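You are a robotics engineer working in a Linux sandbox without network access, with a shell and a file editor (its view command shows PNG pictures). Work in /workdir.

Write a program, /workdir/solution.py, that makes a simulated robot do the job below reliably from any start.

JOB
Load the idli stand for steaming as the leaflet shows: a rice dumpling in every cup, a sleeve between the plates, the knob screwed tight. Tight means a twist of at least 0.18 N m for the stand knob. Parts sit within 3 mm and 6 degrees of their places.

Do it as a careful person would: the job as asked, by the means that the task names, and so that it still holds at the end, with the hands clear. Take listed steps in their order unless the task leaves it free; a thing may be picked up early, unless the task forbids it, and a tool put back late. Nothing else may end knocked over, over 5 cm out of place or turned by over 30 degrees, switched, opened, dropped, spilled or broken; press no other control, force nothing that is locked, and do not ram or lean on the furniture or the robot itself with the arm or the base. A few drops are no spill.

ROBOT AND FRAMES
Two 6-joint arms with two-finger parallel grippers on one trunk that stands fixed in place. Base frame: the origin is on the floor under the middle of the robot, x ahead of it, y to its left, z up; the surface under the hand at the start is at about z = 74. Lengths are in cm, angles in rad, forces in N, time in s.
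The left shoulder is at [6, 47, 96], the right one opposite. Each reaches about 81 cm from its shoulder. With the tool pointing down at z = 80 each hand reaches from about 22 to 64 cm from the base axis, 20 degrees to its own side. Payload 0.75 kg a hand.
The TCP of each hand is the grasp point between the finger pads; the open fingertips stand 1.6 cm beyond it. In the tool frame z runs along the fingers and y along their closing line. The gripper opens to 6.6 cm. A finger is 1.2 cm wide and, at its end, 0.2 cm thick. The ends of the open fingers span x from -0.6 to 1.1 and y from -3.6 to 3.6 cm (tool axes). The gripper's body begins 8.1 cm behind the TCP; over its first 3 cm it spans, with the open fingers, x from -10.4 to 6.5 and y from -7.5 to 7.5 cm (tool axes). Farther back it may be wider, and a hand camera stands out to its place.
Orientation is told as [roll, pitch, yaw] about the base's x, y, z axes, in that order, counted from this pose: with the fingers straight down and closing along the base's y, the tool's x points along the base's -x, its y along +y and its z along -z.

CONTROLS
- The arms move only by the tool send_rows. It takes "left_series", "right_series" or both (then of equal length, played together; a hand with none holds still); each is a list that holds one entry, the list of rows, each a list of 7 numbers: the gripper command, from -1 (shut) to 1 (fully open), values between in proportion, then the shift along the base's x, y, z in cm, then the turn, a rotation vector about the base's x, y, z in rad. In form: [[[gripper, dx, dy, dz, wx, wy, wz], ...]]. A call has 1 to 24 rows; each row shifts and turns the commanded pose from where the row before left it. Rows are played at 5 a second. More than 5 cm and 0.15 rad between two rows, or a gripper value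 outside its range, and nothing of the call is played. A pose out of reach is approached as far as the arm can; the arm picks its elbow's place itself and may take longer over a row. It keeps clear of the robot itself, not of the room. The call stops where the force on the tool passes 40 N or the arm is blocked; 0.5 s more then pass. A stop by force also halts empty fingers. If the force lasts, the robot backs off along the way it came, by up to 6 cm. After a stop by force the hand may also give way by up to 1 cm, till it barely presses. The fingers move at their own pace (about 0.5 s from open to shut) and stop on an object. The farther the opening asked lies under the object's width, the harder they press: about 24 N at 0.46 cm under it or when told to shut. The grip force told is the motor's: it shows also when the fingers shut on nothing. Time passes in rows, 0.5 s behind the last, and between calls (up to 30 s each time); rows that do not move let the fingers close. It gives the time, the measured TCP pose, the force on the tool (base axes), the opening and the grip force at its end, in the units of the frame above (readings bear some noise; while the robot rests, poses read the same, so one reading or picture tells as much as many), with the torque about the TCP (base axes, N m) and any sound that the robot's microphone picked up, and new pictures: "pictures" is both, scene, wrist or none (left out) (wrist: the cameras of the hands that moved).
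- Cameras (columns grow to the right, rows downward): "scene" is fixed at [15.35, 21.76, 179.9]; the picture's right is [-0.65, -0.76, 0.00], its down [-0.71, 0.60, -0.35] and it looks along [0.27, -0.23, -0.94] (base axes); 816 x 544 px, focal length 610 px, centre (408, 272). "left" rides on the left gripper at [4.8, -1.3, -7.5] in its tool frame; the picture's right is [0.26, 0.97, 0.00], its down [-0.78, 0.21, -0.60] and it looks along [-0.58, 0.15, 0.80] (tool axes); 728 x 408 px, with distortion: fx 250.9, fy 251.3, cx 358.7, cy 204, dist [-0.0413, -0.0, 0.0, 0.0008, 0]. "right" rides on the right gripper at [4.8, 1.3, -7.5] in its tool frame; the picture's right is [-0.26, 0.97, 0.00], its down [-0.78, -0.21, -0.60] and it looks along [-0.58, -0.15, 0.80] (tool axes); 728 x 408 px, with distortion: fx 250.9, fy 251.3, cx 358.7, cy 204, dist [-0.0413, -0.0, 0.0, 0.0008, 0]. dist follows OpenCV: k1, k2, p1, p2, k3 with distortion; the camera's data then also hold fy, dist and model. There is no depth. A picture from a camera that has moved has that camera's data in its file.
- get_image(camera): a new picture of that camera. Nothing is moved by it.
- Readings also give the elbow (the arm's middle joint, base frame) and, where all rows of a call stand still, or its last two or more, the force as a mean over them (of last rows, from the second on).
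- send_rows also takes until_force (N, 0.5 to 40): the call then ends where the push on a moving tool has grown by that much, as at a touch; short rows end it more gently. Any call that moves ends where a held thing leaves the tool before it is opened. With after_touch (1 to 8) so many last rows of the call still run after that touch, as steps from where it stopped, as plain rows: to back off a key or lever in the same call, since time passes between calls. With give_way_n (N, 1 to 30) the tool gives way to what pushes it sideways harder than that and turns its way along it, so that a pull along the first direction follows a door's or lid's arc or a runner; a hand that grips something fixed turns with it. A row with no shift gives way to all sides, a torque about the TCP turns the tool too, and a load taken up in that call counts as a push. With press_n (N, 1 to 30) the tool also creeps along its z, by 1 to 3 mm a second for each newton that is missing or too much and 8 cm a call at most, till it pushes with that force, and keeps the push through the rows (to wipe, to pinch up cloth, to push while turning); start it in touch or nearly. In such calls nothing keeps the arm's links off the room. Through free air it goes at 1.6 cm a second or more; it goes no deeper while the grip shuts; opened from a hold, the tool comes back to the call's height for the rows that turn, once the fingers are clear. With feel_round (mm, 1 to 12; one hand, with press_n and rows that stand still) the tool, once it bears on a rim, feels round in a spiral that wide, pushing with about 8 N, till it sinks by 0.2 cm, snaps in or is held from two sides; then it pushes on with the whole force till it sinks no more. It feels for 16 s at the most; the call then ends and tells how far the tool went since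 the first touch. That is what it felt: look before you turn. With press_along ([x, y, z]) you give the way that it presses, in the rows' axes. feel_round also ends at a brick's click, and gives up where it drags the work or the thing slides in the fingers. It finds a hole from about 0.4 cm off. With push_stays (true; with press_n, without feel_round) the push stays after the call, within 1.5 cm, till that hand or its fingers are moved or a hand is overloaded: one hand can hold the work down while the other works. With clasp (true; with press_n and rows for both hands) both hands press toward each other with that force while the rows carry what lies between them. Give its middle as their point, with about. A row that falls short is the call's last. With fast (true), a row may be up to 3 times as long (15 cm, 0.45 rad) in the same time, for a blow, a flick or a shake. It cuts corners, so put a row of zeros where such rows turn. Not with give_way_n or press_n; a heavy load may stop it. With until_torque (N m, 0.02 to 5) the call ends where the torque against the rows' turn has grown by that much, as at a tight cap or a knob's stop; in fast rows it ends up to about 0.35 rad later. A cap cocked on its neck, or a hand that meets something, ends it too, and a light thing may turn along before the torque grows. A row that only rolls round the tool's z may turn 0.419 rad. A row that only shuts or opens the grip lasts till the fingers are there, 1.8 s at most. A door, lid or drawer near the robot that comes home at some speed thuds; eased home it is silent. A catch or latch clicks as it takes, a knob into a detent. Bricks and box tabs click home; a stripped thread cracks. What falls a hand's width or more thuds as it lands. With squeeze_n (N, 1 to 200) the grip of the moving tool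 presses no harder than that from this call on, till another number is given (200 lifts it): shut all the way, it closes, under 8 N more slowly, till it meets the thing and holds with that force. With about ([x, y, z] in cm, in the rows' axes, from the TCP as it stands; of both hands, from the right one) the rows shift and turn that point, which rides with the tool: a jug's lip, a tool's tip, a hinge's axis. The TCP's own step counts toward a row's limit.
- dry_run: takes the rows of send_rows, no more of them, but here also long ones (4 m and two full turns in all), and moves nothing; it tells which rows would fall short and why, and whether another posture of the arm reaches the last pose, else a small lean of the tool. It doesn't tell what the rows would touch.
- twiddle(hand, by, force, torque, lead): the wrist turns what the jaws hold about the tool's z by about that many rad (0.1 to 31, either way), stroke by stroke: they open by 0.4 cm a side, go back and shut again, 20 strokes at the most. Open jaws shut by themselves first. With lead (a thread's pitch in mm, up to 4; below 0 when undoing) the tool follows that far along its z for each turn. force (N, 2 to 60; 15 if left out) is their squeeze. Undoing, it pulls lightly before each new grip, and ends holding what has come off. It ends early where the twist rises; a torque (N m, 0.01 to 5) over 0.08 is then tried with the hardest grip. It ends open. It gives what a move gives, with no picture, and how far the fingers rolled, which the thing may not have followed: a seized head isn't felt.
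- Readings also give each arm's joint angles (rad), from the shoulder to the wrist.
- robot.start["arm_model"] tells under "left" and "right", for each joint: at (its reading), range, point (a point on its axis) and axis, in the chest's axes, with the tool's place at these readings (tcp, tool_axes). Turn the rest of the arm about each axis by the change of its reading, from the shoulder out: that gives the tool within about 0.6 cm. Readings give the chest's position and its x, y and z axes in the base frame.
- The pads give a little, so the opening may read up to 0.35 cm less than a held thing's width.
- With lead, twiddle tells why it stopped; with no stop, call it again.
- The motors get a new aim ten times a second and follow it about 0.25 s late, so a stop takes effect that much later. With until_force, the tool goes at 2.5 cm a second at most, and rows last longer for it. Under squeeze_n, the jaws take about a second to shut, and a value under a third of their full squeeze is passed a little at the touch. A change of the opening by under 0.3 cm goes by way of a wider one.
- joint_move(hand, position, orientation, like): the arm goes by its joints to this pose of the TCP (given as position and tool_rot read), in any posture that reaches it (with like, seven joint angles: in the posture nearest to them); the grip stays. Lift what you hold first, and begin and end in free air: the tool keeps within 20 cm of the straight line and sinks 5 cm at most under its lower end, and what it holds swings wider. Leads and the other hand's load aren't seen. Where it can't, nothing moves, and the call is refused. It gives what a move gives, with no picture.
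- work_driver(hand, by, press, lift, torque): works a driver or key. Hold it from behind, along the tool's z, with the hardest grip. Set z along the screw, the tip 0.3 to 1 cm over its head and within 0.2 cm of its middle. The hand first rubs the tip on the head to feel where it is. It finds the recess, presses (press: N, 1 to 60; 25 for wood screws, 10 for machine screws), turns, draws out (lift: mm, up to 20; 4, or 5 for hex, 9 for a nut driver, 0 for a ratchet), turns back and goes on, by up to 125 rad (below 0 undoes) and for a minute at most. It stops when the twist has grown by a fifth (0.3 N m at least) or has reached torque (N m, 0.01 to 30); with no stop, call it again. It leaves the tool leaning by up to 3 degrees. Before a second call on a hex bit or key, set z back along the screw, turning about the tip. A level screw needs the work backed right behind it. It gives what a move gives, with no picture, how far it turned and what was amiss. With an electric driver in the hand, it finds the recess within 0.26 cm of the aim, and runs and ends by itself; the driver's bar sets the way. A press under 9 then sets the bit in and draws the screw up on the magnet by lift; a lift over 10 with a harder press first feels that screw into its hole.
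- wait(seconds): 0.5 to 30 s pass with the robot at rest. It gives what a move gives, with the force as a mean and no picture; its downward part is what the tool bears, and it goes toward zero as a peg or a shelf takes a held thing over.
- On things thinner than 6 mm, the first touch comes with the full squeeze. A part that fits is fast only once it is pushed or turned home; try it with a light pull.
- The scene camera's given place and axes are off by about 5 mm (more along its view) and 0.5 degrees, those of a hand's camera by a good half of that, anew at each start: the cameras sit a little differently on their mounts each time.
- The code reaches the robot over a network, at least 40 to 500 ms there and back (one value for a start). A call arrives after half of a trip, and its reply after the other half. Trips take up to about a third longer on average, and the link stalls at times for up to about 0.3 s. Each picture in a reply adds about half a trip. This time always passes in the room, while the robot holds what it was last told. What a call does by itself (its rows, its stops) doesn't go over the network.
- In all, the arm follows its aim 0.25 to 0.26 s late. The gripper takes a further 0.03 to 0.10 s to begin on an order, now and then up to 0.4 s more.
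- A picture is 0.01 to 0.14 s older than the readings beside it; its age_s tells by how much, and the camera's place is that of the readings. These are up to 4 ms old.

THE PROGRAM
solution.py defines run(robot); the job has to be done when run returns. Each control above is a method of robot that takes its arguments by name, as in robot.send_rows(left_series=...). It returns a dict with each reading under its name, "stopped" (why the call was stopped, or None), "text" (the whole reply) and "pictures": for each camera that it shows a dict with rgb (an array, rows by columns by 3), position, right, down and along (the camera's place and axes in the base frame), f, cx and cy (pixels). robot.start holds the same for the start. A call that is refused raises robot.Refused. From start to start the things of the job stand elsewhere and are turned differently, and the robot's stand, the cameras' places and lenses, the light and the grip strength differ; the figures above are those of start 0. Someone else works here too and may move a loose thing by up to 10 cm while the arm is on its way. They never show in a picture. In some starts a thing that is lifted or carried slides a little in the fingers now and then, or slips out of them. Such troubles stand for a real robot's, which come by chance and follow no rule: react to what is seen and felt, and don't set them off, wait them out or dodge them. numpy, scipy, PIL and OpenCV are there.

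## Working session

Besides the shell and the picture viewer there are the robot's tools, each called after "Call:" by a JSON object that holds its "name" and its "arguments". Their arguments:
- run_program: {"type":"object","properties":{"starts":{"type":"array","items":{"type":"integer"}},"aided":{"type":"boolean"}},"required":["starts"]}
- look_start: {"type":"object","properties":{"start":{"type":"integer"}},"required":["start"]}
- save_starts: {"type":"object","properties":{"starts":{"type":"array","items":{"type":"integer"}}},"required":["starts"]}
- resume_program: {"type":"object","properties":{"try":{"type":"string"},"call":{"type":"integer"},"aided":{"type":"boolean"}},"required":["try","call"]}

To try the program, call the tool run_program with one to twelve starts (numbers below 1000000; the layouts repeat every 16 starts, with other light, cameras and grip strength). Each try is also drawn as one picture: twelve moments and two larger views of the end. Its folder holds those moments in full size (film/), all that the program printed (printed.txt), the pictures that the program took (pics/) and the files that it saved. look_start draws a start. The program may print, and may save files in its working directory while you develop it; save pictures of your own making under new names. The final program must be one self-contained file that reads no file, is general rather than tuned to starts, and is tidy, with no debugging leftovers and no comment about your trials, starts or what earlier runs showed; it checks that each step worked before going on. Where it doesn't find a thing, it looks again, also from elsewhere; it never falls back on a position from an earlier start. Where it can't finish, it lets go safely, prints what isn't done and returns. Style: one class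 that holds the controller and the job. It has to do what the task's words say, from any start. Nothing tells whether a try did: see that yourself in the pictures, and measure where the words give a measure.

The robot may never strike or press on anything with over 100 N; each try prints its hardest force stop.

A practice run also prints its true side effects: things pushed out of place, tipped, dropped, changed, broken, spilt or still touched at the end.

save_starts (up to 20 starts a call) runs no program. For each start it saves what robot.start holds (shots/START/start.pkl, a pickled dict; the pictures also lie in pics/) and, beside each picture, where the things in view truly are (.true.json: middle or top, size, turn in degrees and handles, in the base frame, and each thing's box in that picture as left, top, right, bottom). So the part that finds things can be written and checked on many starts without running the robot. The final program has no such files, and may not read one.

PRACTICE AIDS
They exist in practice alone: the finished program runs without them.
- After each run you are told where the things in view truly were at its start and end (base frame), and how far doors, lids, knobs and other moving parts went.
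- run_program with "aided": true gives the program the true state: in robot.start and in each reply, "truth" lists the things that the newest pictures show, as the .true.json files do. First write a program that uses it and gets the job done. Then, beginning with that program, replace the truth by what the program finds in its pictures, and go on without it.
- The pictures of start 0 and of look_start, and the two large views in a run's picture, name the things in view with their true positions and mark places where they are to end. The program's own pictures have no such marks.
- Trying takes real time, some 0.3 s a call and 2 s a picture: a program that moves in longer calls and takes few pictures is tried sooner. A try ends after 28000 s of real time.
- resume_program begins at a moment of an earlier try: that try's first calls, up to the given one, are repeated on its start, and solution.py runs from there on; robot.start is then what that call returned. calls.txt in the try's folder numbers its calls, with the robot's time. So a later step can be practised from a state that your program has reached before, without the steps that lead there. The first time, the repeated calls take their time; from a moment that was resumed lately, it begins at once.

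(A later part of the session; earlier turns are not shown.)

```bash
cd /workdir; cat src/a_base.py
```

```text
"""Loads the idli stand as its leaflet shows: three plates, each filled with four dumplings,
the middle one staggered, a sleeve between each two, and the knob screwed tight on top.

Lengths are in cm and angles in rad. A part's place is the middle of its foot.
"""
import itertools
import math
from types import SimpleNamespace as Record

import cv2
import numpy as np
from scipy.ndimage import gaussian_filter1d, map_coordinates
from scipy.optimize import least_squares

deg = math.radians
TAU = 2 * math.pi
EYE, UP = np.eye(3), np.array([0.0, 0.0, 1.0])
DOWN, MIRROR = np.diag([-1.0, 1.0, -1.0]), np.diag([1.0, -1.0, 1.0])

# The table and the parts.
TABLE, BOARD = 74.0, 74.9
BASE_RADIUS, COLLAR_TOP, ROD_RADIUS, ROD_TOP = 6.2, 1.8, 0.4, 16.3
PLATE_RADIUS, BEAD, DECK, HUB_RADIUS, HUB_TOP, CUP_RADIUS, CUP_CIRCLE = 7.66, 0.2, 1.41, 1.09, 3.2, 2.53, 4.5
DUMPLING_RADIUS, DUMPLING_HALF, DUMPLING_MIDDLE, CUP_FLOOR = 1.88, 1.79, 1.58, 0.25
SLEEVE_RADIUS, SLEEVE_TOP = 1.1, 1.8
KNOB_RADIUS, KNOB_STEM, KNOB_NECK, KNOB_TOP = 1.55, 1.0, 1.75, 3.0
THREAD, THREAD_RADIUS, PITCH = 1.3, 0.35, 0.125

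# The arms: link lengths, joint friction as a dead band, and sag under their own weight.
UPPER_ARM, FOREARM, HAND, ELBOW_BEND = math.hypot(30, 6), 30.0, 20.0, math.atan2(6, 30)
DEAD_BAND = np.array([2.3, 19.0, 8.5, 2.3, 3.3, 3.5]) * 1e-3
SAG = np.array([[0, 14, 0, 0, 0, 0], [0, 14, 6, 0, 0, 0], [0, 7, -4, 10, 15, 0]]).T * 1e-3
YIELD = np.array([0, 0.5, 0.5, 1.0, 1.0, 0]) * 1e-4
OPEN, HOVER, DROP, STROKE = 6.6, 4.5, 0.9, 2.7

# The wrist's torque (N m, its friction included) at which the knob begins to bear, and is tight.
SNUG, TIGHT = 0.12, 0.3

# After so many seconds with nothing more on the stand, the job is given up.
PATIENCE = 1000

# The stand is loaded where both arms reach it well.
SITE = np.array([31.0, -2.0, TABLE])

# The table and the robot's platform, as wide posts (x, y, radius, top, rounding).
FURNITURE = [(0, 0, 200, TABLE, 0), (-1e4, 0, 1e4 + 19.5, 82.5, 0)]


# ---------------------------------------------------------------- geometry

def vec(*values):
    return np.array(values, float)


def norm(v):
    return float(np.linalg.norm(v))


def wrap(angle, period=TAU):
    return (angle + period / 2) % period - period / 2


def rot(vector):
    return cv2.Rodrigues(np.array(vector, float))[0]


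def rotvec(R):
    axis = vec(R[2, 1] - R[1, 2], R[0, 2] - R[2, 0], R[1, 0] - R[0, 1]) / 2
    sine = norm(axis)
    return axis if sine < 1e-9 else axis * math.atan2(sine, (np.trace(R) - 1) / 2) / sine


def ry(angle):
    c, s = math.cos(angle), math.sin(angle)
    return np.array([[c, 0, s], [0, 1, 0], [-s, 0, c]])


def rz(angle):
    c, s = math.cos(angle), math.sin(angle)
    return np.array([[c, -s, 0], [s, c, 0], [0, 0, 1]])


def bearing(v):
    return math.atan2(v[1], v[0])


def heading(angle):
    return vec(math.cos(angle), math.sin(angle), 0)


def apart(a, b):
    """The level distance between two places."""
    return math.hypot(a[0] - b[0], a[1] - b[1])


def attitude(yaw, tilt):
    """Tool axes with the fingers raised by tilt from straight down, toward the bearing yaw."""
    return rz(yaw) @ ry(-tilt) @ DOWN


# ---------------------------------------------------------------- kinematics

def links(q):
    """The frames of turret, upper arm, forearm and tool of a right arm."""
    turret = rz(q[0])
    fore = turret @ ry(q[1] + q[2])
    return turret, turret @ ry(q[1] + ELBOW_BEND), fore, fore @ rz(q[3]) @ ry(q[4]) @ rz(q[5])


def forward(arm, q):
    _, upper, fore, tool = links(q)
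    p = UPPER_ARM * upper[:, 2] + FOREARM * fore[:, 2] + HAND * tool[:, 2]
    return arm.shoulder + arm.side @ p, arm.side @ tool @ arm.side


def inverse(arm, p, R):
    """The joint angles for a tool pose, elbow up; None where it is out of reach."""
    R = arm.side @ R @ arm.side
    wrist = arm.side @ (p - arm.shoulder) - HAND * R[:, 2]
    cosine = (wrist @ wrist - UPPER_ARM ** 2 - FOREARM ** 2) / (2 * UPPER_ARM * FOREARM)
    if abs(cosine) > 1:
        return None
    elbow = math.acos(cosine)
    lift = (math.atan2(math.hypot(wrist[0], wrist[1]), wrist[2])
            - math.atan2(FOREARM * math.sin(elbow), UPPER_ARM + FOREARM * cosine))
    W = (rz(bearing(wrist)) @ ry(lift + elbow)).T @ R
    return vec(bearing(wrist), lift - ELBOW_BEND, elbow + ELBOW_BEND, math.atan2(W[1, 2], W[0, 2]),
               math.acos(np.clip(W[2, 2], -1, 1)), math.atan2(W[2, 1], -W[2, 0]))


def levers(q):
    """For each joint, the torque arm of a unit weight at the end of each unit link."""
    turret, upper, fore, tool = links(q)
    axes = np.array([UP, turret[:, 1], turret[:, 1], fore[:, 2], fore @ rz(q[3])[:, 1], tool[:, 2]])
    table = np.zeros((6, 3))
    for column, (link, joints) in enumerate(((upper[:, 2], 2), (fore[:, 2], 3), (tool[:, 2], 6))):
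        table[:joints, column] = axes[:joints, 0] * link[1] - axes[:joints, 1] * link[0]
    return table


# ---------------------------------------------------------------- outlines of the parts
# An outline takes the camera's place in the part's frame; it gives edge points and tangents.

def ring(radius, z, count, at=(0, 0), middle=0.0, span=TAU):
    a = middle + span * ((np.arange(count) + 0.5) / count - 0.5)
    return (np.c_[at[0] + radius * np.cos(a), at[1] + radius * np.sin(a), np.full(count, z)],
            np.c_[-np.sin(a), np.cos(a), np.zeros(count)])


def spread(radius, eye):
    """Half the angle over which an upright cylinder's side is seen."""
    return math.acos(min(1.0, radius / max(math.hypot(eye[0], eye[1]), 1e-6)))


def flanks(radius, low, high, count, eye):
    z = np.linspace(low, high, count)[:, None] * UP
    return (np.vstack([radius * heading(bearing(eye) + s * spread(radius, eye)) + z for s in (1, -1)]),
            np.tile(UP, (2 * count, 1)))


def cylinder(radius, low, high, eye, whole_face=False):
    """A cylinder's silhouette, with all of the edge of the end that faces the camera if asked."""
    near = 2 * spread(radius, eye)
    pieces = [flanks(radius, low + 0.2, high - 0.2, int(3.5 * (high - low)) * (near > 0), eye)]
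    for z, facing in ((low, eye[2] < low), (high, eye[2] > high)):
        middle, span = (bearing(-eye), TAU - near * (not whole_face)) if facing else (bearing(eye), near)
        pieces.append(ring(radius, z, int(4.7 * radius * span), middle=middle, span=span))
    return join(*pieces)


def clear_of(outline, radius, low, high, eye):
    """The part of an outline whose lines of sight miss a cylinder."""
    sights = outline[0] - eye
    sights /= np.linalg.norm(sights, axis=1, keepdims=True)
    line = outline[0] + np.linspace(-4, 4, 60)[:, None, None] * sights
    inside = (np.hypot(line[..., 0], line[..., 1]) < radius) & (line[..., 2] > low) & (line[..., 2] < high)
    return tuple(array[~inside.any(0)] for array in outline)


def join(*pieces):
    return np.vstack([p[0] for p in pieces]), np.vstack([p[1] for p in pieces])


def cup_places():
    return [CUP_CIRCLE * heading(k * TAU / 4) for k in range(4)]


def rim_outline(eye):
    """The outer edge of a plate's rolled rim."""
    points, tangents = ring(PLATE_RADIUS - BEAD, DECK - 0.04, 96)
    out = np.cross(tangents, points - eye)
    out *= np.sign((out * points)[:, :2].sum(1, keepdims=True)) / np.linalg.norm(out, axis=1, keepdims=True)
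    return points + BEAD * out, tangents


def plate_outline(eye):
    inner_rim = [ring(PLATE_RADIUS - BEAD + 0.02, DECK, 64)] if norm(eye) < 16 else []
    return join(rim_outline(eye), *inner_rim, ring(HUB_RADIUS - 0.04, HUB_TOP, 24),
                *[ring(CUP_RADIUS, DECK, 28, cup) for cup in cup_places()])


def dumpling_outline(eye):
    size = vec(DUMPLING_RADIUS, DUMPLING_RADIUS, DUMPLING_HALF)
    e = (eye - DUMPLING_MIDDLE * UP) / size
    far = max(norm(e), 1.01)
    e = e / norm(e)
    u = np.cross(e, vec(0.31, 0.53, 0.11))
    u /= norm(u)
    v = np.cross(e, u)
    t = np.arange(40)[:, None] * TAU / 40
    edge = e / far + math.sqrt(1 - far ** -2) * (u * np.cos(t) + v * np.sin(t))
    return edge * size + DUMPLING_MIDDLE * UP, (v * np.cos(t) - u * np.sin(t)) * size


def sleeve_outline(eye):
    return cylinder(SLEEVE_RADIUS, 0, SLEEVE_TOP, eye, whole_face=True)


def knob_outline(eye):
    head, stem = (KNOB_RADIUS, KNOB_NECK, KNOB_TOP, eye), (KNOB_STEM, 0, KNOB_NECK, eye)
    return join(clear_of(cylinder(*head), *stem), clear_of(cylinder(*stem), *head))


def stand_outline(eye):
    return join(ring(BASE_RADIUS, 0.4, 72), flanks(ROD_RADIUS, COLLAR_TOP + 0.5, ROD_TOP - 0.3, 20, eye))


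def finger_outline(eye):
    """The inner, end and outer edges of both open fingers, in the tool's frame."""
    corners = np.array([(-1.785, 0.45, -3.0), (-0.145, 0, 1.505), (0.85, 0.03, 1.595), (1.425, 1.535, -1.5)])
    fingers = [(corners + [0, OPEN / 2, 0]) * [1, s, 1] for s in (1, -1)]
    return join(*[(np.linspace(a, b, count + 2)[1:-1], np.tile((b - a) / norm(b - a), (count, 1)))
                  for finger in fingers for a, b, count in zip(finger, finger[1:], (14, 6, 12))])


# ---------------------------------------------------------------- pictures

def camera_axes(picture):
    u, _, vt = np.linalg.svd(np.array([picture["right"], picture["down"], picture["along"]], float))
    return u @ vt


def make_view(picture, position, axes):
    """A picture with its camera (axes as rows), prepared for finding edges."""
    lab = cv2.cvtColor(picture["rgb"].astype(np.float32) / 255, cv2.COLOR_RGB2Lab)
    return Record(position=position, axes=axes, tensors={},
                  focal=vec(picture["f"], picture.get("fy", picture["f"])),
                  centre=vec(picture["cx"], picture["cy"]) - 0.5,
                  lens=np.array(picture.get("dist", np.zeros(5)), float),
                  lab=cv2.GaussianBlur(lab * np.float32([1, 1.6, 1.6]), (0, 0), 0.6),
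                  hidden=np.zeros(lab.shape[:2], np.uint8))


def project(view, points):
    local = (points - view.position) @ view.axes.T
    x = local[..., :2] / np.maximum(local[..., 2:], 1e-3)
    r2, k = np.minimum((x * x).sum(-1, keepdims=True), 5.0), view.lens
    bent = x * (1 + r2 * (k[0] + r2 * (k[1] + r2 * k[4])))
    bent += 2 * x * (x[..., :1] * k[3] + x[..., 1:] * k[2]) + r2 * k[[3, 2]]
    return bent * view.focal + view.centre


def hide(view, bodies, margin=3):
    """The view without the pixels that these convex bodies (sets of points) cover."""
    hidden = view.hidden.copy()
    for body in bodies:
        body = body[(body - view.position) @ view.axes[2] > 0.5]
        if len(body) > 2:
            hull = cv2.convexHull(project(view, body).clip(-3000, 3000).round().astype(np.int32))
            cv2.fillConvexPoly(hidden, hull, 1)
            cv2.polylines(hidden, [hull], True, 1, 2 * margin)
    return Record(**{**vars(view), "hidden": hidden})


def visible(view, pixels):
    rows, columns = view.hidden.shape
    u = np.clip(pixels[..., 0], 0, columns - 1).astype(int)
    v = np.clip(pixels[..., 1], 0, rows - 1).astype(int)
    return (u > 1) & (u < columns - 2) & (v > 1) & (v < rows - 2) & (view.hidden[v, u] == 0)


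def sample(image, pixels):
    pixels = pixels.astype(np.float32)
    return cv2.remap(image, pixels[..., 0], pixels[..., 1], cv2.INTER_LINEAR, borderMode=cv2.BORDER_REPLICATE)


def trace(view, outline, place, axes):
    """An outline's points (from the part's place), their pixels, and its normals in the picture."""
    points, tangents = outline(axes.T @ (view.position - place))
    points = points @ axes.T
    pixels = project(view, place + points)
    along = project(view, place + points + 0.01 * tangents @ axes.T) - pixels
    along /= np.linalg.norm(along, axis=1, keepdims=True) + 1e-12
    return points, pixels, along[:, ::-1] * [1, -1]


def edge_score(view, pixels, normals, blur):
    """From 0 to 1: how well each row of pixels lies on edges that run across the normals."""
    if blur not in view.tensors:
        smooth = cv2.GaussianBlur(view.lab, (0, 0), blur)
        gx, gy = (cv2.Sobel(smooth, -1, dx, 1 - dx, scale=blur / 8) for dx in (1, 0))
        view.tensors[blur] = np.dstack([(gx * gx).sum(2), (gx * gy).sum(2), (gy * gy).sum(2)])
    t, (nx, ny) = sample(view.tensors[blur], pixels), normals.T
    across = np.maximum(nx * nx * t[..., 0] + 2 * nx * ny * t[..., 1] + ny * ny * t[..., 2], 0)
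    along = np.maximum(t[..., 0] + t[..., 2] - across, 0)
    strength, seen = np.maximum(np.sqrt(across) - 1.5 * np.sqrt(along), 0), visible(view, pixels)
    return (seen * strength / (strength + 1.5)).sum(-1) / np.maximum(seen.sum(-1), 0.6 * len(normals))


def scan(view, outline, place, axes, reach, height=0.0):
    """Scores a grid of places around a guess; gives the places, their scores and the grid's step."""
    points, _, normals = trace(view, outline, place, axes)
    scale = view.focal[0] / norm(place - view.position)
    step = max(2 / scale, reach / 16)
    level, upright = (np.arange(-round(r / step), round(r / step) + 1) * step for r in (reach, height))
    places = place + np.stack(np.meshgrid(level, level, upright), -1).reshape(-1, 3)
    blur, skip = round(np.clip(1.4 * step * scale, 2, 8)) / 2, max(1, len(points) // 90)
    return places, edge_score(view, project(view, places[:, None] + points[::skip]), normals[::skip], blur), step


def peaks(places, scores, spacing, count):
    found = []
    while len(found) < count and scores.max() > 0:
        best = int(np.argmax(scores))
        found.append(places[best])
        scores = np.where(np.linalg.norm(places - places[best], axis=1) < spacing, 0, scores)
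    return found


def nearest_edges(view, pixels, normals, width):
    """Each pixel's offset along its normal to the best edge within width, and that edge's weight."""
    steps = np.arange(-width - 1, width + 1.01, 0.5)
    line, along = pixels[:, None] + steps[:, None] * normals[:, None], normals[:, None, ::-1] * [-1, 1]
    profile = sum(sample(view.lab, line + k * along) for k in (-1, 0, 1)) / 3
    slope, steps = np.linalg.norm(profile[:, 2:] - profile[:, :-2], axis=2), steps[2:-2]
    is_peak = (slope[:, 1:-1] >= slope[:, :-2]) & (slope[:, 1:-1] >= slope[:, 2:])
    best = np.argmax(np.sqrt(slope[:, 1:-1]) * is_peak * np.exp(-0.5 * (steps / width) ** 2), 1)
    row = np.arange(len(best))
    a, b, c = (slope[row, best + k] for k in range(3))
    offset = steps[best] + 0.25 * np.clip((a - c) / np.minimum(a - 2 * b + c, -1e-6), -1, 1)
    return offset, visible(view, pixels) * is_peak[row, best] * b * b / (b * b + 4)


def fit(view, outline, place, axes, doubt, widths=(5, 3, 2, 2), start=None, slack=0.0):
    """Fits an outline to the picture's edges. doubt: how far off the guess may be, in three
    shifts and three turns. slack: how far the true edges may stray from the outline.
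    The result's quality is the share of the visible outline that lies on edges."""
    slack *= view.focal[0] / norm(place - view.position)
    doubt = np.maximum(np.array(doubt, float), 1e-6)
    change = np.zeros(6) if start is None else np.r_[start - place, 0, 0, 0]
    for width in widths:
        at = place + change[:3]
        points, pixels, normals = trace(view, outline, at, rot(change[3:]) @ axes)
        offset, weight = nearest_edges(view, pixels, normals, width + slack)
        motions = list(EYE) + [np.cross(axis, points) for axis in EYE]
        J = np.stack([((project(view, at + points + 1e-3 * m) - pixels) * normals).sum(1)
                      for m in motions], 1) * 1e3 * doubt
        step = np.zeros(6)
        for _ in range(5):
            w = weight / (1 + ((offset - J @ step) / (0.3 * width + slack)) ** 2) ** 2
            H = J.T @ (J * w[:, None]) + np.eye(6)
            step = np.linalg.solve(H, J.T @ (w * offset) - change / doubt)
        change = change + step * doubt
    seen = visible(view, pixels)
    return Record(place=place + change[:3], axes=rot(change[3:]) @ axes, seen=seen.mean(),
                  quality=(weight * (np.abs(offset - J @ step) < 0.9 + slack)).sum() / max(seen.sum(), 0.3 * len(seen)),
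                  cov=np.linalg.inv(H) * np.outer(doubt, doubt))
```

```bash
cd /workdir; cat src/b_find.py src/c_arm.py
```

```text
# ---------------------------------------------------------------- finding the parts

def upright(axes):
    return axes[2, 2] > 0.85


def middle_of(thing):
    """The point of a thing's axis at which it is held."""
    return thing.place + (thing.part.grasp if upright(thing.axes) else thing.part.waist) * thing.axes[:, 2]


def shades(view, thing):
    """A thing's lightness, that of its darker patches, its colourfulness, and the lightness around it."""
    part = thing.part
    radius, middle = part.face[0], thing.place + part.face[1] * UP
    if not upright(thing.axes):
        radius, middle = 0.4, middle_of(thing)
    face, around = (sample(view.lab, project(view, middle + ring(r, 0, 24)[0])[None])[0]
                    for r in (radius, 1.25 * part.radius + 0.3))
    light, a, b = np.median(face, axis=0)
    return Record(light=light, dark=np.percentile(face[:, 0], 25), colour=math.hypot(a, b) / (light + 16),
                  around=np.median(around[:, 0]))


def looks_white(shade):
    return shade.light > 35 and shade.colour < 0.6 and shade.light > 0.9 * shade.around


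def looks_steel(shade):
    return shade.light > 15 and shade.colour < 0.5


def looks_black(shade):
    """Judged by the darker patches, as a glossy face may mirror the light."""
    return shade.dark < 0.66 * shade.around or shade.dark < 27 and shade.colour < 0.32


def rim_balls(radius, z, size):
    return np.c_[ring(radius - size, z, 16)[0], np.full(16, size)]


# face: a ring where its colour is taken; least: the fit's quality that counts; balls and posts: the shape for
# keeping clear; grasp, waist and width: where it is held, upright or fallen, and how wide it is there;
# squeeze and weight in N.
STAND = Record(name="stand", count=1, outline=stand_outline, rough=stand_outline, radius=BASE_RADIUS,
               face=(4.5, 0.4), looks=looks_steel, least=0.5, balls=rim_balls(BASE_RADIUS, 0.5, 0.5),
               posts=[(BASE_RADIUS, 0.6, 0), (ROD_RADIUS, ROD_TOP, 0)],
               grasp=12.5, width=2 * ROD_RADIUS, squeeze=200, weight=4.5)
PLATE = Record(name="plate", count=3, outline=plate_outline, rough=rim_outline, radius=PLATE_RADIUS,
               face=(7.3, DECK), looks=looks_steel, least=0.45, balls=rim_balls(PLATE_RADIUS, 1.0, 1.0),
               posts=[(PLATE_RADIUS, DECK, 0), (HUB_RADIUS, HUB_TOP, 0)],
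               grasp=2.75, width=2 * HUB_RADIUS, squeeze=200, weight=1.0)
DUMPLING = Record(name="dumpling", count=12, outline=dumpling_outline, rough=dumpling_outline,
                  radius=DUMPLING_RADIUS, face=(0.7, 2.2), looks=looks_white, least=0.55,
                  balls=np.array([[0, 0, 1.7, 1.8]]), posts=[(0, DUMPLING_MIDDLE, 1.85)],
                  grasp=1.8, width=3.7, squeeze=5, weight=0.25)
SLEEVE = Record(name="sleeve", count=2, outline=sleeve_outline, rough=sleeve_outline, radius=SLEEVE_RADIUS,
                face=(0.85, SLEEVE_TOP), looks=looks_steel, least=0.5, balls=np.array([[0, 0, 1.1, 1.1]]),
                posts=[(SLEEVE_RADIUS, SLEEVE_TOP, 0)], grasp=1.25, waist=0.9, width=2 * SLEEVE_RADIUS,
                squeeze=200, weight=0.3)
KNOB = Record(name="knob", count=1, outline=knob_outline, rough=knob_outline, radius=KNOB_RADIUS,
              face=(1.4, 2.4), looks=looks_black, least=0.62, balls=np.array([[0, 0, 1.5, 1.5]]),
              posts=[(KNOB_RADIUS, KNOB_TOP, 0)], grasp=2.3, waist=1.95, width=2 * KNOB_RADIUS,
              squeeze=200, weight=0.2)


def resting_poses(part, fallen):
    """A part's axes and the height of its foot for each way it may rest."""
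    poses = [(EYE, 0.0)]
    if fallen and part is SLEEVE:
        poses += [(rz(k * TAU / 12) @ ry(deg(90)), 1.05) for k in range(6)]
    if fallen and part is KNOB:
        poses += [(rz(k * TAU / 12) @ ry(deg(83)), 1.3) for k in range(12)] + [(ry(deg(180)), KNOB_TOP)]
    return poses


def make_thing(part, place, axes=EYE):
    """A part at a place; one that is about upright is taken to be quite so."""
    return Record(part=part, place=np.array(place, float), axes=rz(bearing(axes[:, 0])) if upright(axes) else axes)


def without(things, others):
    return [t for t in things if all(t is not other for other in others)]


def hulls_of(thing):
    """Convex bodies around a thing, for masking it in pictures."""
    if thing.part is DUMPLING:
        return ball_hulls([np.r_[thing.place + DUMPLING_MIDDLE * UP, DUMPLING_RADIUS]])
    return [thing.place + np.vstack([ring(radius, z, 24)[0] for z in (0, top)]) @ thing.axes.T
            for radius, top, _ in thing.part.posts]


def posts_of(thing):
    """Upright posts (x, y, radius, top, rounding) that hold a thing."""
    if upright(thing.axes):
        return [(*thing.place[:2], radius, thing.place[2] + top, rounding) for radius, top, rounding in thing.part.posts]
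    x, y, z = middle_of(thing)
    return [(x, y, 0, z, 1.25 * thing.part.radius)]


def ball_hulls(balls):
    corners = np.array([c for c in itertools.product((-1, 0, 1), repeat=3) if any(c)], float)
    corners /= np.linalg.norm(corners, axis=1, keepdims=True)
    return [ball[:3] + 1.1 * ball[3] * corners for ball in balls]


def refine(view, part, guess, start, doubt, axes=None):
    """Fits a part from a rough start. A plate's turn is searched for unless axes are given."""
    if part is PLATE and axes is None:
        rim = fit(view, rim_outline, guess, EYE, doubt, start=start)
        yaws = np.arange(30) * TAU / 120
        traces = [trace(view, plate_outline, rim.place, rz(yaw)) for yaw in yaws]
        axes = rz(yaws[np.argmax([edge_score(view, t[1][None], t[2], 1.5)[0] for t in traces])])
        start = rim.place
    found = fit(view, part.outline, guess, EYE if axes is None else axes, doubt, start=start, slack=0.04 * (part is KNOB))
    found.part = part
    found.sure = found.quality > part.least and found.seen > 0.3 and part.looks(shades(view, found))
    return found


def locate(view, part, guess, reach, height=0.15, lean=0.01, axes=None, lenient=False):
    """The part nearest in looks to what is expected within reach of the guess, or None."""
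    places, scores, step = scan(view, part.rough if axes is None else part.outline, guess,
                                EYE if axes is None else axes, reach, height)
    doubt = [reach, reach, height, lean, lean, 0.1 if part is PLATE else lean]
    found = [refine(view, part, guess, start, doubt, axes) for start in peaks(places, scores, 3 * step, 3)]
    found = [f for f in found if f.sure or lenient and f.quality > 0.8 * part.least and f.seen > 0.3]
    return max(found, key=lambda f: f.quality, default=None)


def has_sleeve(view, place):
    """Whether the bore that ends the stack at a place is seen a sleeve's height farther up."""
    def end(eye):
        return join(ring(SLEEVE_RADIUS - 0.03, 0, 30), ring(0.58, 0, 20, middle=bearing(eye), span=3.4))

    low, high = (fit(view, end, place + z * UP, EYE, [0.08] * 3 + [0] * 3, (2, 2)).quality for z in (0, SLEEVE_TOP))
    return high > low + 0.05


def locate_rod(view, foot, low):
    """The top of the stand's rod, by its two flanks above the height low; None if they are unseen."""
    side, step = heading(bearing(foot - view.position) + TAU / 4), 0.025
    depths, across = np.arange(0.2, min(ROD_TOP - low - 0.2, 6), 0.1), np.arange(-80, 81) * step
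    pixels = project(view, foot + (ROD_TOP - depths)[:, None, None] * UP + across[:, None] * side)
    pixel = norm(foot + ROD_TOP * UP - view.position) / view.focal[0] / step
    strip = gaussian_filter1d(cv2.blur(sample(view.lab, pixels), (1, 5)), 0.5 * pixel, axis=1, order=1)
    slope, seen = pixel * np.linalg.norm(strip, axis=2), 1.0 * visible(view, pixels)
    edges = seen * slope / (slope + gaussian_filter1d(slope, 3 * pixel, axis=1) + 0.5)
    offsets, radius = across[28:-28], np.where(depths < THREAD, THREAD_RADIUS, ROD_RADIUS)
    scores = np.ones(len(offsets))
    for flank in (offsets[:, None] - radius, offsets[:, None] + radius):
        at = np.broadcast_arrays(np.arange(len(depths)), (flank - across[0]) / step)
        found, rows = (map_coordinates(image, at, order=1).sum(1) for image in (edges, seen))
        scores *= np.sqrt(found / np.maximum(rows, 15))
    best = int(np.argmax(scores))
    if scores[best] < 0.47:
        return None
    return Record(place=foot + ROD_TOP * UP + offsets[best] * side, quality=scores[best])


def candidates(view, part, level, axes=EYE, farthest=200):
    """Fits of a part with about these axes and its foot at about this level, within the arms' reach."""
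    tiles = [vec(x, y, level) for x, y in itertools.product(np.arange(20, 72, 6.0), np.arange(-60, 67, 6.0))]
    tiles = [tile for tile in tiles if (tile - view.position) @ view.axes[2] > 6 and norm(tile - view.position) < farthest
             and visible(view, project(view, tile + ring(3, 0, 8)[0])).any()]
    if not tiles:
        return []
    places, scores, _ = zip(*(scan(view, part.rough, tile, axes, 3.1) for tile in tiles))
    count, lean = (40 if part.radius < 3 else 10, 0.01) if upright(axes) else (10, 0.15)
    doubt = [1, 1, 0.5, lean, lean, 0.1 if part is PLATE else lean]
    fits = [refine(view, part, start, start, doubt, None if upright(axes) else axes)
            for start in peaks(np.vstack(places), np.concatenate(scores), 0.7 * part.radius, count)]
    return [f for f in fits if f.sure and f.seen > 0.6]


def distinct(fits):
    """The best of each cluster of fits, the best first."""
    found = []
    for f in sorted(fits, key=lambda f: -f.quality):
        if all(apart(middle_of(f), middle_of(g)) > 0.85 * (f.part.radius + g.part.radius) for g in found):
            found.append(f)
    return found


def survey(view, part, level):
    """All upright parts of one kind that a picture shows."""
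    return distinct(candidates(view, part, level))


def survey_views(views, part, levels, fallen):
    """The parts of one kind on which several pictures agree, resting on one of some levels close together."""
    found = []
    for view, (axes, height) in itertools.product(views, resting_poses(part, fallen)):
        doubt = [0.2] * 3 + [0.01 if upright(axes) else 0.06] * 3
        for f, level in itertools.product(candidates(view, part, np.mean(levels) + height, axes, 32), levels):
            sight_line = f.place - view.position
            place = view.position + sight_line * (level + height - view.position[2]) / sight_line[2]
            fits = [g for g in (refine(each, part, place, place, doubt, f.axes) for each in views) if g.seen > 0.6]
            if len(fits) > 1:
                quality = np.mean([g.quality * (1 if g.sure else 0.7) for g in fits]) + 0.03 * upright(axes)
                found.append(Record(part=part, place=np.mean([g.place for g in fits], axis=0), axes=f.axes, quality=quality))
    return distinct([f for f in found if f.quality > 0.66])


# ---------------------------------------------------------------- the arms

def make_arm(start, name):
    """An arm's model. error holds its six joint offsets and its camera's shift and turn."""
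    model, picture = start["arm_model"][name], start["pictures"][name]
    arm = Record(name=name, sign=1 if name == "left" else -1, side=MIRROR if name == "left" else EYE,
                 shoulder=np.round(start["chest position"], 1) + model["point"][1],
                 limits=np.delete(model["range"], 2, 0).T, error=np.zeros(12),
                 sliding=np.zeros(6), bias=np.zeros(6), load=0.0, opening=OPEN, held=None, gripped=0.0, adrift=True)
    read(arm, start)
    arm.command = arm.q
    arm.lens_place, arm.lens_axes = arm.R.T @ (picture["position"] - arm.p), camera_axes(picture) @ arm.R
    arm.lens_shift, arm.lens_doubt = measure_mount(make_view(picture, arm.lens_place, arm.lens_axes))
    return arm


def measure_mount(view):
    """How far a hand's camera sits off its told place, by its view of the fingers, and how surely."""
    places, scores, step = scan(view, finger_outline, np.zeros(3), EYE, 0.9, 0.9)
    best = max((fit(view, finger_outline, np.zeros(3), EYE, [0.3] * 3 + [deg(0.3)] * 3, (5, 4, 3, 2, 2), start)
                for start in peaks(places, scores, 3 * step, 4)), key=lambda f: f.quality)
    if best.quality < 0.6:
        return np.zeros(3), 0.3
    return best.axes.T @ (view.position - best.place) - view.position, 0.06


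def read(arm, reply):
    roll, pitch, yaw = reply[arm.name + "_tool_rot"]
    told = np.delete(reply[arm.name + "_joint angles"], 2)
    finer = inverse(arm, vec(*reply[arm.name + "_position"]), rz(yaw) @ ry(pitch) @ rot([roll, 0, 0]) @ DOWN)
    set_joints(arm, finer if finer is not None and np.abs(finer - told).max() < 0.01 else told)
    arm.width = reply[arm.name + "_grip_width"]


def set_joints(arm, q):
    arm.q = q
    arm.p, arm.R = forward(arm, q + arm.error[:6])


def camera_pose(arm, q, error):
    p, R = forward(arm, q + error[:6])
    return p + R @ (arm.lens_place + arm.lens_shift + error[6:9]), arm.lens_axes @ (R @ rot(error[9:])).T


def joints_for(arm, p, R):
    """The joint readings at which the tool truly has this pose; None if that is awkward."""
    q = inverse(arm, p, R)
    if q is None:
        return None
    q = q - arm.error[:6]
    inside = (q > arm.limits[0] + 0.1).all() and (q < arm.limits[1] - [0.1, 0, 0.1, 0.1, 0.1, 0.1]).all()
    return q if inside and q[2] > ELBOW_BEND + 0.3 and q[4] > 0.15 else None


def droop(arm, q):
    """How far the joints' aims must lie beyond q to hold the arm and its load there."""
    table = levers(q)
    return (table * SAG).sum(1) + arm.load * YIELD * (table @ [UPPER_ARM, FOREARM, HAND])


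def grasp_point(thing, R):
    """Where the tool stands when it holds a thing near the fingers' ends with this attitude."""
    pinch = vec(0, 0, 0.7) if R[2, 2] < -0.995 else vec(0.3, 0, 0.4 if thing.part is STAND else 0.9)
    return middle_of(thing) - R @ pinch


def jaws_for(part):
    """The opening with which the fingers go round a part."""
    return min(part.width + 2.0, 5.3)


def in_hand(arm):
    """The held thing where it is now."""
    return Record(part=arm.held.part, place=arm.p + arm.R @ arm.held.offset, axes=arm.R @ arm.held.turn)


def hold(arm, thing):
    """Notes how a thing sits in the hand."""
    arm.held = Record(part=thing.part, offset=arm.R.T @ (thing.place - arm.p), turn=arm.R.T @ thing.axes)
    arm.load = thing.part.weight


def righting(part, axis):
    """The tool's tilt that sets a part with this axis (in the tool's frame) most upright, and the lean left."""
    tilt = wrap(math.atan2(-axis[0], -axis[2]), TAU / 2 if part is SLEEVE else TAU)
    possible = float(np.clip(tilt, deg(-40), deg(54)))
    return possible, abs(tilt - possible)


def finger_hulls(arm):
    """Convex bodies around the two fingers, for masking them in pictures."""
    blade = [(-0.4, 0, 1.6), (0.95, 0, 1.6), (-0.4, 0.25, 1.6), (0.95, 0.25, 1.6),
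             (1.65, 0, -2.1), (1.65, 1.8, -2.1), (-1.3, 0, -3.8), (-1.3, 2.0, -3.8)]
    root = [(x, y, z) for x, z in ((1.6, -2.1), (2.55, -3.5), (2.6, -5.0), (-1.3, -3.8), (-2.0, -8), (2.0, -8))
            for y in (0, 2.5)]
    return [arm.p + ((np.array(body) + [0, arm.width / 2, 0]) * [1, s, 1]) @ arm.R.T
            for body in (blade, root) for s in (1, -1)]


def arm_balls(arm, q, opening=None):
    """Balls (x, y, z, radius) that fill the hand, the forearm and what the hand holds."""
    half = (opening or arm.width) / 2
    finger = [(-0.1, 0.15, 1.35, 0.25), (0.6, 0.15, 1.35, 0.25), (-0.2, 0.35, 0.2, 0.45), (0.7, 0.35, 0.2, 0.45),
              (-0.3, 0.65, -1.2, 0.7), (0.8, 0.65, -1.2, 0.7), (-0.5, 0.9, -2.6, 0.9), (1.2, 0.9, -2.6, 0.9),
              (-1.0, 1.1, -4.5, 1.2), (2.0, 1.1, -4.3, 1.2)]
    balls = [(x, s * (half + y), z, r) for x, y, z, r in finger for s in (1, -1)]
    balls += [(0, y, -8.3, 1.9) for y in (-6, -4, -2, 0, 2, 4, 6)] + [(0, 0, -z, 3.2) for z in (11.5, 14, 17, 20)]
    balls += [(5.4, -1.3 * arm.sign, -7.8, 1.3), (3.2, -arm.sign, -8.4, 0.8), (-4.5, 0, -12.3, 0.8)]
    balls += [(x, y, -11.5, 1.8) for x in (-7.3, -9.0) for y in (-1, 1)]
    balls = np.array(balls, float)
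    if arm.held:
        load = arm.held.part.balls.copy()
        load[:, :3] = arm.held.offset + load[:, :3] @ arm.held.turn.T
        balls = np.vstack([balls, load])
    p, R = forward(arm, q + arm.error[:6])
    balls[:, :3] = p + balls[:, :3] @ R.T
    back = arm.side @ links(q + arm.error[:6])[2][:, 2]
    return np.vstack([balls, [np.r_[p - HAND * R[:, 2] - d * back, 3.2] for d in range(4, 31, 4)]])


def gap_to_posts(balls, posts):
    """The least gap between balls and upright posts (x, y, radius, top, rounding)."""
    out = np.linalg.norm(balls[:, None, :2] - posts[:, :2], axis=2) - posts[:, 2]
    over = balls[:, 2:3] - posts[:, 3]
    gaps = np.hypot(np.maximum(out, 0), np.maximum(over, 0)) + np.minimum(np.maximum(out, over), 0)
    return float((gaps - posts[:, 4] - balls[:, 3:]).min(initial=99))


def gap_to_balls(balls, others):
    return float((np.linalg.norm(balls[:, None, :3] - others[:, :3], axis=2) - balls[:, 3:] - others[:, 3]).min())


def segment(arm, start, end, jointwise=False):
    """Closely spaced joint readings from one set to another, straight in space or in the joints."""
    (p0, R0), (p1, R1) = (forward(arm, q + arm.error[:6]) for q in (start, end))
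    count = int(max(norm(p1 - p0) / 1.5, np.abs(end - start).max() / 0.08)) + 1
    shares = np.arange(1, count + 1) / count
    if jointwise or np.abs(end - start).max() < 0.05:
        return [start + (end - start) * s for s in shares]
    turn = rotvec(R1 @ R0.T)
    path = [joints_for(arm, p0 + (p1 - p0) * s, rot(turn * s) @ R0) for s in shares[:-1]] + [end]
    if any(q is None for q in path) or np.abs(np.diff([start] + path, axis=0)).max() > 0.3:
        return None
    return path


def timed(arm, path, speed):
    """The path as one point for each row, eased at both ends."""
    path = np.array([arm.q] + list(path))
    poses = [forward(arm, q) for q in path]
    times = np.cumsum([0] + [
        max(norm(p1 - p0) / speed, norm(rotvec(R1 @ R0.T)) / 0.58, np.abs(dq).max() / 0.9, 1e-6)
        for (p0, R0), (p1, R1), dq in zip(poses, poses[1:], np.diff(path, axis=0))])
    count = int(times[-1] * 5 * 1.22) + 1
    s = np.arange(1, count + 1) / count
    s = 0.55 * s + 0.45 * s * s * (3 - 2 * s)
    return list(np.array([np.interp(s * times[-1], times, column) for column in path.T]).T)


def solve_errors(arms, marks, sightings):
    """Joint offsets and camera errors that best explain the sightings of marks of known height.

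    A sighting holds a camera (an arm and its joints, or the scene camera's told pose), the
    marks' numbers, their places in the camera's frame and a weight matrix for each."""
    doubt = [np.r_[np.radians([1.5, 1, 1, 3.5, 2, 2.5]), [arm.lens_doubt] * 3, [deg(0.3)] * 3] for arm in arms]
    doubt = np.r_[doubt[0], doubt[1], 0.5, 0.5, 0.8, [deg(0.5)] * 3, np.full(2 * len(marks), 2.0)]

    def unpack(x):
        x = x * doubt
        return x[:24].reshape(2, 12), x[24:30], marks + np.c_[x[30:].reshape(-1, 2), np.zeros(len(marks))]

    def misfit(x):
        errors, scene_error, places = unpack(x)
        rows = [x]
        for s in sightings:
            if s.arm is None:
                position, axes = s.position + scene_error[:3], s.axes @ rot(scene_error[3:]).T
            else:
                position, axes = camera_pose(s.arm, s.q, errors[int(s.arm is arms[1])])
            wrong = np.einsum("nij,nj->ni", s.weights, (places[s.numbers] - position) @ axes.T - s.places)
            rows.append((wrong / (1 + (wrong ** 2).sum(1, keepdims=True) / 9) ** 0.35).ravel())
        return np.concatenate(rows)

    return unpack(least_squares(misfit, np.zeros(len(doubt)), max_nfev=10).x)


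def marks_of(thing):
    """The points by which a plate or a dumpling serves for calibration."""
    if thing.part is PLATE:
        return thing.place + (np.array(cup_places()) + DECK * UP) @ thing.axes.T
    return thing.place[None] + DUMPLING_MIDDLE * UP


def sight(view, things, pivot):
    """Finds known things in the picture of a camera that may be turned by degrees about pivot."""
    def together(eye):
        pieces = [(t, *t.part.outline(t.axes.T @ (eye + pivot - t.place))) for t in things]
        return join(*[(p @ t.axes.T + t.place - pivot, d @ t.axes.T) for t, p, d in pieces])

    points, pixels, normals = trace(view, together, pivot, EYE)
    use = np.flatnonzero(visible(view, pixels))
    if len(use) < 60:
        return {}
    use = use[::len(use) // 150 + 1]
    turns = np.array([rot(w) for w in deg(1) * np.mgrid[-7:8, -7:8, -7:8].reshape(3, -1).T])
    scores = edge_score(view, project(view, pivot + points[use] @ turns.transpose(0, 2, 1)), normals[use], 3.0)
    whole = max((fit(view, together, pivot, turns[i], [0.8] * 3 + [0.04] * 3, (9, 7, 5, 4, 3, 2, 2))
                 for i in np.argsort(-scores)[:6]), key=lambda f: f.quality)
    found = {}
    for number, t in enumerate(things):
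        place = whole.place + whole.axes @ (t.place - pivot)
        f = refine(view, t.part, place, place, [1, 1, 1] + [0.03 * (t.part is PLATE)] * 3, whole.axes @ t.axes)
        if f.sure and f.seen > 0.6:
            found[number] = f
    return found


def make_sighting(view, found, first_mark, arm=None):
    numbers, places, weights = [], [], []
    for number, f in found.items():
        for k, mark in enumerate(marks_of(f)):
            local = view.axes @ (mark - view.position)
            by_size = local * 0.5 * norm(local) / (view.focal[0] * f.part.radius)
            cov = view.axes @ f.cov[:3, :3] @ view.axes.T + np.outer(by_size, by_size) + 0.06 ** 2 * EYE
            numbers.append(first_mark[number] + k)
            places.append(local)
            weights.append(np.linalg.cholesky(np.linalg.inv(cov)).T)
    return Record(arm=arm, q=arm and arm.q, position=view.position, axes=view.axes,
                  numbers=numbers, places=np.array(places), weights=np.array(weights))
```

```bash
cd /workdir; cat src/d_ctl.py src/z_run.py; cat dev/e6.py; cat dev/lg.sh; cat mk.sh; ls dev
```

```text
class IdliLoader:
    """The controller of both arms, and the job."""

    def __init__(self, robot):
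        self.robot = robot
        self.arms = self.left, self.right = make_arm(robot.start, "left"), make_arm(robot.start, "right")
        self.clock, self.scene_error = robot.start["time"], np.zeros(6)
        self.loose = []  # the stand and the parts that lie about, as last seen
        self.misses = []  # what was taken for a part and not found from close by
        self.lost = []  # parts that slipped or were missed, where that happened
        self.last_places = {}  # for each kind of part, where one was lost last
        self.stack = []  # the parts on the stand, in their order
        self.settled = 0  # how many plates were found rightly turned
        self.touch_ups = 0  # how often a part on the stand was set right
        self.ready = self.tight = False

    # ------------------------------------------------------------ moving

    def call(self, control, **arguments):
        reply = getattr(self.robot, control)(**arguments)
        for arm in self.arms:
            read(arm, reply)
        self.clock = reply["time"]
        return reply

    def other(self, arm):
        return self.arms[arm is self.arms[0]]

    def send(self, arm, steps, **options):
        """Plays steps (a shift and a turn each); gives the last reply."""
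        rows = [[2 * arm.opening / OPEN - 1, *map(float, step)] for step in steps]
        for first in range(0, len(rows), 24):
            reply = self.call("send_rows", **{arm.name + "_series": [rows[first:first + 24]]}, **options)
            if reply["stopped"]:
                break
        return reply

    def play(self, arm, path, speed, learn=True, relax=False):
        """Follows a path of joint readings, aiming past friction and sag. True unless it was stopped."""
        before, previous, aims = arm.q, arm.q, []
        for q in timed(arm, path, speed):
            arm.sliding = np.where(np.abs(q - previous) > 4e-4, np.sign(q - previous), arm.sliding)
            aims.append(q + droop(arm, q) + arm.bias + DEAD_BAND * arm.sliding)
            previous = q
        if relax:
            aims += [aims[-1]] * 2 + [aims[-1] - DEAD_BAND * arm.sliding]
        steps, (p0, R0) = [], forward(arm, arm.command)
        for aim in aims:
            p1, R1 = forward(arm, aim)
            step = np.r_[p1 - p0, rotvec(R1 @ R0.T)]
            count = int(max(norm(step[:3]) / 4.9, norm(step[3:]) / 0.148)) + 1
            steps += [step / count] * count
            p0, R0 = p1, R1
        reply = self.send(arm, steps)
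        if reply["stopped"] or "out of reach" in reply["text"]:
            arm.command, arm.sliding, arm.adrift = arm.q, np.zeros(6), True
            return False
        arm.command = aims[-1]
        if learn:
            far = np.abs(previous - before).max() > 0.1
            arm.bias = arm.bias + (0.9 if far else 0.6) * np.abs(arm.sliding) * (previous - arm.q)
        if relax:
            arm.sliding = np.zeros(6)
        return True

    def jump(self, arm, q):
        """Goes to joint readings by the robot's own way, which also makes the arm's aim known."""
        aim = q + droop(arm, q)
        p, R = forward(arm, aim)
        M = R @ DOWN
        self.call("joint_move", hand=arm.name, position=p.tolist(), like=np.insert(aim, 2, 0).tolist(),
                  orientation=[math.atan2(M[2, 1], M[2, 2]), -math.asin(M[2, 0]), bearing(M[:, 0])])
        arm.command, arm.sliding, arm.bias, arm.adrift = aim, np.zeros(6), np.zeros(6), False

    def follow(self, arm, path, speed, **options):
        if not self.play(arm, path, speed, **options):
            raise RuntimeError(f"the {arm.name} arm was stopped")
        if arm.held and arm.width < 0.78 * arm.gripped:
            raise RuntimeError(f"the {arm.held.part.name} slipped out of the fingers")

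    def move(self, arm, p, R, speed=8.0, within=None, tries=4, **options):
        """Goes straight to a pose nearby and, with within, corrects till it is that near."""
        goal = joints_for(arm, p, R)
        if goal is None:
            raise RuntimeError("a pose is out of reach")
        for _ in range(tries):
            self.follow(arm, segment(arm, arm.q, goal) or segment(arm, arm.q, goal, jointwise=True), speed, **options)
            if within is None or norm(arm.p - p) < within:
                break

    def posts(self, but=None):
        return np.array(FURNITURE + [post for t in self.loose + self.stack if t is not but for post in posts_of(t)])

    def gaps(self, arm, path):
        """For each set of joint readings, how far the arm stays from the parts and the other arm."""
        posts, others = self.posts(), arm_balls(self.other(arm), self.other(arm).q)
        return np.array([min(gap_to_posts(b, posts), gap_to_balls(b, others) - 1.5)
                         for b in (arm_balls(arm, q) for q in path)])

    def route(self, arm, p, R):
        """The lowest clear way to a pose: straight, or up, across and down. None if there is none."""
        goal = joints_for(arm, p, R)
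        if goal is None or self.gaps(arm, [goal])[0] < -0.2:
            return None
        ends, wanted = [(arm.p, arm.R), (p, R)], self.gaps(arm, [arm.q, goal])
        swerves = [np.zeros(3)] + [d * heading(k * TAU / 8) for d in (5, 10) for k in range(8)]
        detours = itertools.product(swerves, np.arange(max(arm.p[2], p[2]), 112, 2.5))
        best, least = None, -0.5
        for detour in [None, *detours]:
            corners = [arm.q, goal]
            if detour:
                corners[1:1] = [self.above(arm, at + detour[0], axes, detour[1]) for at, axes in ends]
            if any(q is None for q in corners):
                continue
            path = []
            for start, end in zip(corners, corners[1:]):
                straight = segment(arm, start, end) if arm.held or np.abs(end - start).max() < 0.6 else None
                path += straight or segment(arm, start, end, jointwise=True)
            places = np.array([forward(arm, q + arm.error[:6])[0] for q in path])
            needed = np.min([gap - 0.2 + 0.25 * np.linalg.norm(places - end[0], axis=1)
                             for gap, end in zip(wanted, ends)], axis=0).clip(max=2.0)
            spare = (self.gaps(arm, path) - needed).min()
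            if spare >= 0:
                return path
            if spare > least:
                best, least = path, spare
        return best

    def above(self, arm, p, R, height):
        """Joint readings for a pose raised to a height, drawn in as far as the reach demands."""
        inward = heading(bearing(arm.shoulder - p))
        options = (joints_for(arm, vec(p[0], p[1], height) + d * inward, R) for d in range(0, 9))
        return next((q for q in options if q is not None), None)

    def travel(self, arm, p, R):
        path = self.route(arm, p, R)
        if path is None:
            raise RuntimeError(f"the {arm.name} arm finds no clear way")
        self.follow(arm, path, 13.0 if arm.held else 19.0)

    def rest_pose(self, arm):
        yaw = -arm.sign * deg(55)
        return arm.shoulder + 27 * heading(yaw) + 5 * UP, attitude(yaw, 0)

    def park(self, arm):
        if norm(arm.p - self.rest_pose(arm)[0]) > 3:
            self.travel(arm, *self.rest_pose(arm))

    def roll(self, arm, angle):
        """Turns the wrist's last joint to an angle; gives the torque on the tool about the upright."""
        turn = forward(arm, arm.command)[1][:, 2] * (angle - arm.command[5])
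        count = int(norm(turn) / 0.4) + 1
        reply = self.send(arm, [np.r_[0, 0, 0, turn / count]] * count)
        if reply["stopped"]:
            arm.command, arm.adrift = arm.q, True
            raise RuntimeError(f"the {arm.name} wrist was stopped")
        arm.command = np.r_[arm.command[:5], angle]
        return reply[arm.name + "_torque"][2]

    def press(self, arm, force):
        """Bears down where the hand is, with this force in N."""
        if arm.load != -force:
            arm.load = -force
            self.move(arm, arm.p, arm.R, learn=False, relax=True)

    def grip(self, arm, opening, **options):
        arm.opening = opening
        self.send(arm, [np.zeros(6)], **options)

    # ------------------------------------------------------------ looking

    def look(self, arm):
        """A picture of the hand's camera, with the fingers and the other hand masked."""
        picture = self.robot.get_image(camera=arm.name)["pictures"][arm.name]
        R = camera_axes(picture).T @ arm.lens_axes
        q = inverse(arm, picture["position"] - R @ arm.lens_place, R)
        if q is not None and np.abs(q - arm.q).max() < 0.05:
            set_joints(arm, q)
        view, other = make_view(picture, *camera_pose(arm, arm.q, arm.error)), self.other(arm)
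        return hide(view, finger_hulls(arm) + ball_hulls(arm_balls(other, other.q)[20:39]))

    def overview(self):
        picture = self.robot.get_image(camera="scene")["pictures"]["scene"]
        view = make_view(picture, picture["position"] + self.scene_error[:3],
                         camera_axes(picture) @ rot(self.scene_error[3:]).T)
        return hide(view, [hull for arm in self.arms for hull in ball_hulls(arm_balls(arm, arm.q))])

    def vantage(self, arm, target, turn, tilt, distance):
        """A pose whose tool axis points at the target, turned away from the arm's own bearing."""
        R = attitude(bearing(target - arm.shoulder) + turn, tilt)
        return target - distance * R[:, 2], R

    def views(self, arm, target, tilt, distance, turns):
        """Pictures of a target from those of these sides (in degrees) that the hand can get to."""
        for turn in turns:
            path = self.route(arm, *self.vantage(arm, target, deg(turn), deg(tilt), distance))
            if path is not None:
                self.follow(arm, path, 19.0, relax=True)
                yield self.look(arm)

    def calibrate(self):
        """Finds each arm's joint offsets and each camera's error from the plates and dumplings."""
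        view = self.overview()
        found = [f for f in survey(view, PLATE, BOARD) + survey(view, DUMPLING, BOARD) if f.quality > 0.62]
        things = [make_thing(f.part, (*f.place[:2], BOARD), f.axes) for f in found]
        targets = [[t.place for t in things if apart(t.place, arm.shoulder) < 60] for arm in self.arms]
        if not all(targets):
            raise RuntimeError("the plates and dumplings are not to be seen")
        first = np.cumsum([0] + [len(marks_of(t)) for t in things])
        marks = np.vstack([marks_of(t) for t in things])
        sightings = [make_sighting(view, dict(enumerate(found)), first)]
        self.loose = list(things)
        self.note_large(view, [STAND])
        sides = ((0, 5, 18), (-45, 38, 15), (-65, 8, 16), (65, 8, 16), (45, 38, 15), (0, 30, 15), (-30, 20, 17), (30, 20, 17))
        for arm, places in zip(self.arms, targets):
            target, count = np.mean(places, axis=0) + 2 * UP, 0
            for view in (view for turn, *pose in sides for view in self.views(arm, target, *pose, [turn])):
                seen = sight(view, things, arm.p)
                if seen:
                    sightings.append(make_sighting(view, seen, first, arm))
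                    errors, self.scene_error, solved = solve_errors(self.arms, marks, sightings)
                    for each, error in zip(self.arms, errors):
                        each.error = error
                        set_joints(each, each.q)
                    for t, a, b in zip(things, first, first[1:]):
                        t.place[:2] = solved[a:b, :2].mean(0)
                    count += 1
                if count == 5:
                    break
            self.park(arm)
            if count < 3:
                raise RuntimeError(f"the {arm.name} hand's camera sees too little")


def run(robot):
    IdliLoader(robot).work()
def run(robot):
    r=SPY[0]=Spy(robot); x=IdliLoader(r); L,R=x.arms; VERBOSE[0]=1; CAP[0]=2200
    try:
        x.work()
        mark(x,'end')
    except Exception as e: print('END',[f.name for f in traceback.extract_tb(e.__traceback__)],repr(e))
    dump()
#!/bin/bash
grep -v "^T " runs/$1/log.txt | sed 's/array(//g; s/, \[0., 0., 1.\])//g; s/spacer //g; s/; the commanded pose.*//; s/  */ /g' | cut -c1-${2:-260}
#!/bin/bash
# usage: mk.sh experiment.py [state.pkl]
cd /workdir
cat src/[a-y]_*.py dev/dbg.py > solution.py
if [ -n "$2" ]; then python3 -c "import base64,sys;print('BLOB=base64.b64decode(%r)'%base64.b64encode(open('$2','rb').read()))" >> solution.py; fi
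cat $1 >> solution.py
python3 -c "import solution"
E.pkl
a.png
an1.py
an10.py
an11.py
an12.py
an13.py
an2.py
an3.py
an4.py
an5.py
an6.py
an7.py
an7b.py
an8.py
an9.py
b.png
b1.png
b2.png
b3.png
base.py
cen.py
core.py
dbg.py
dr.py
dr2.py
dr2.txt
du.py
e1.py
e10.py
e11.py
e12.py
e13.py
e2.py
e3.py
e4.py
e5.py
e6.py
e7.py
e8.py
e9.py
ed.py
edit1.py
edit2.py
edit3.py
edit4.py
edit5.py
edit6.py
err.pkl
hint.py
hint2.py
kc.py
kin.py
kn.py
kn2.py
kn3.py
leaf.png
lg.sh
lint.py
lo.py
m0.png
m1.png
m2.png
m3.png
mock.py
p1.py
pl1.py
plot.py
rod1.py
rod2.py
rod3.py
rod4.py
show.py
sl.py
sl1.py
sl2.py
st.py
t.py
t1.py
t2.py
t3.py
t4.py
t5.py
t6.py
t7.py
t8.py
u2.py
util.py
views.pkl
vis.py
w.py
```

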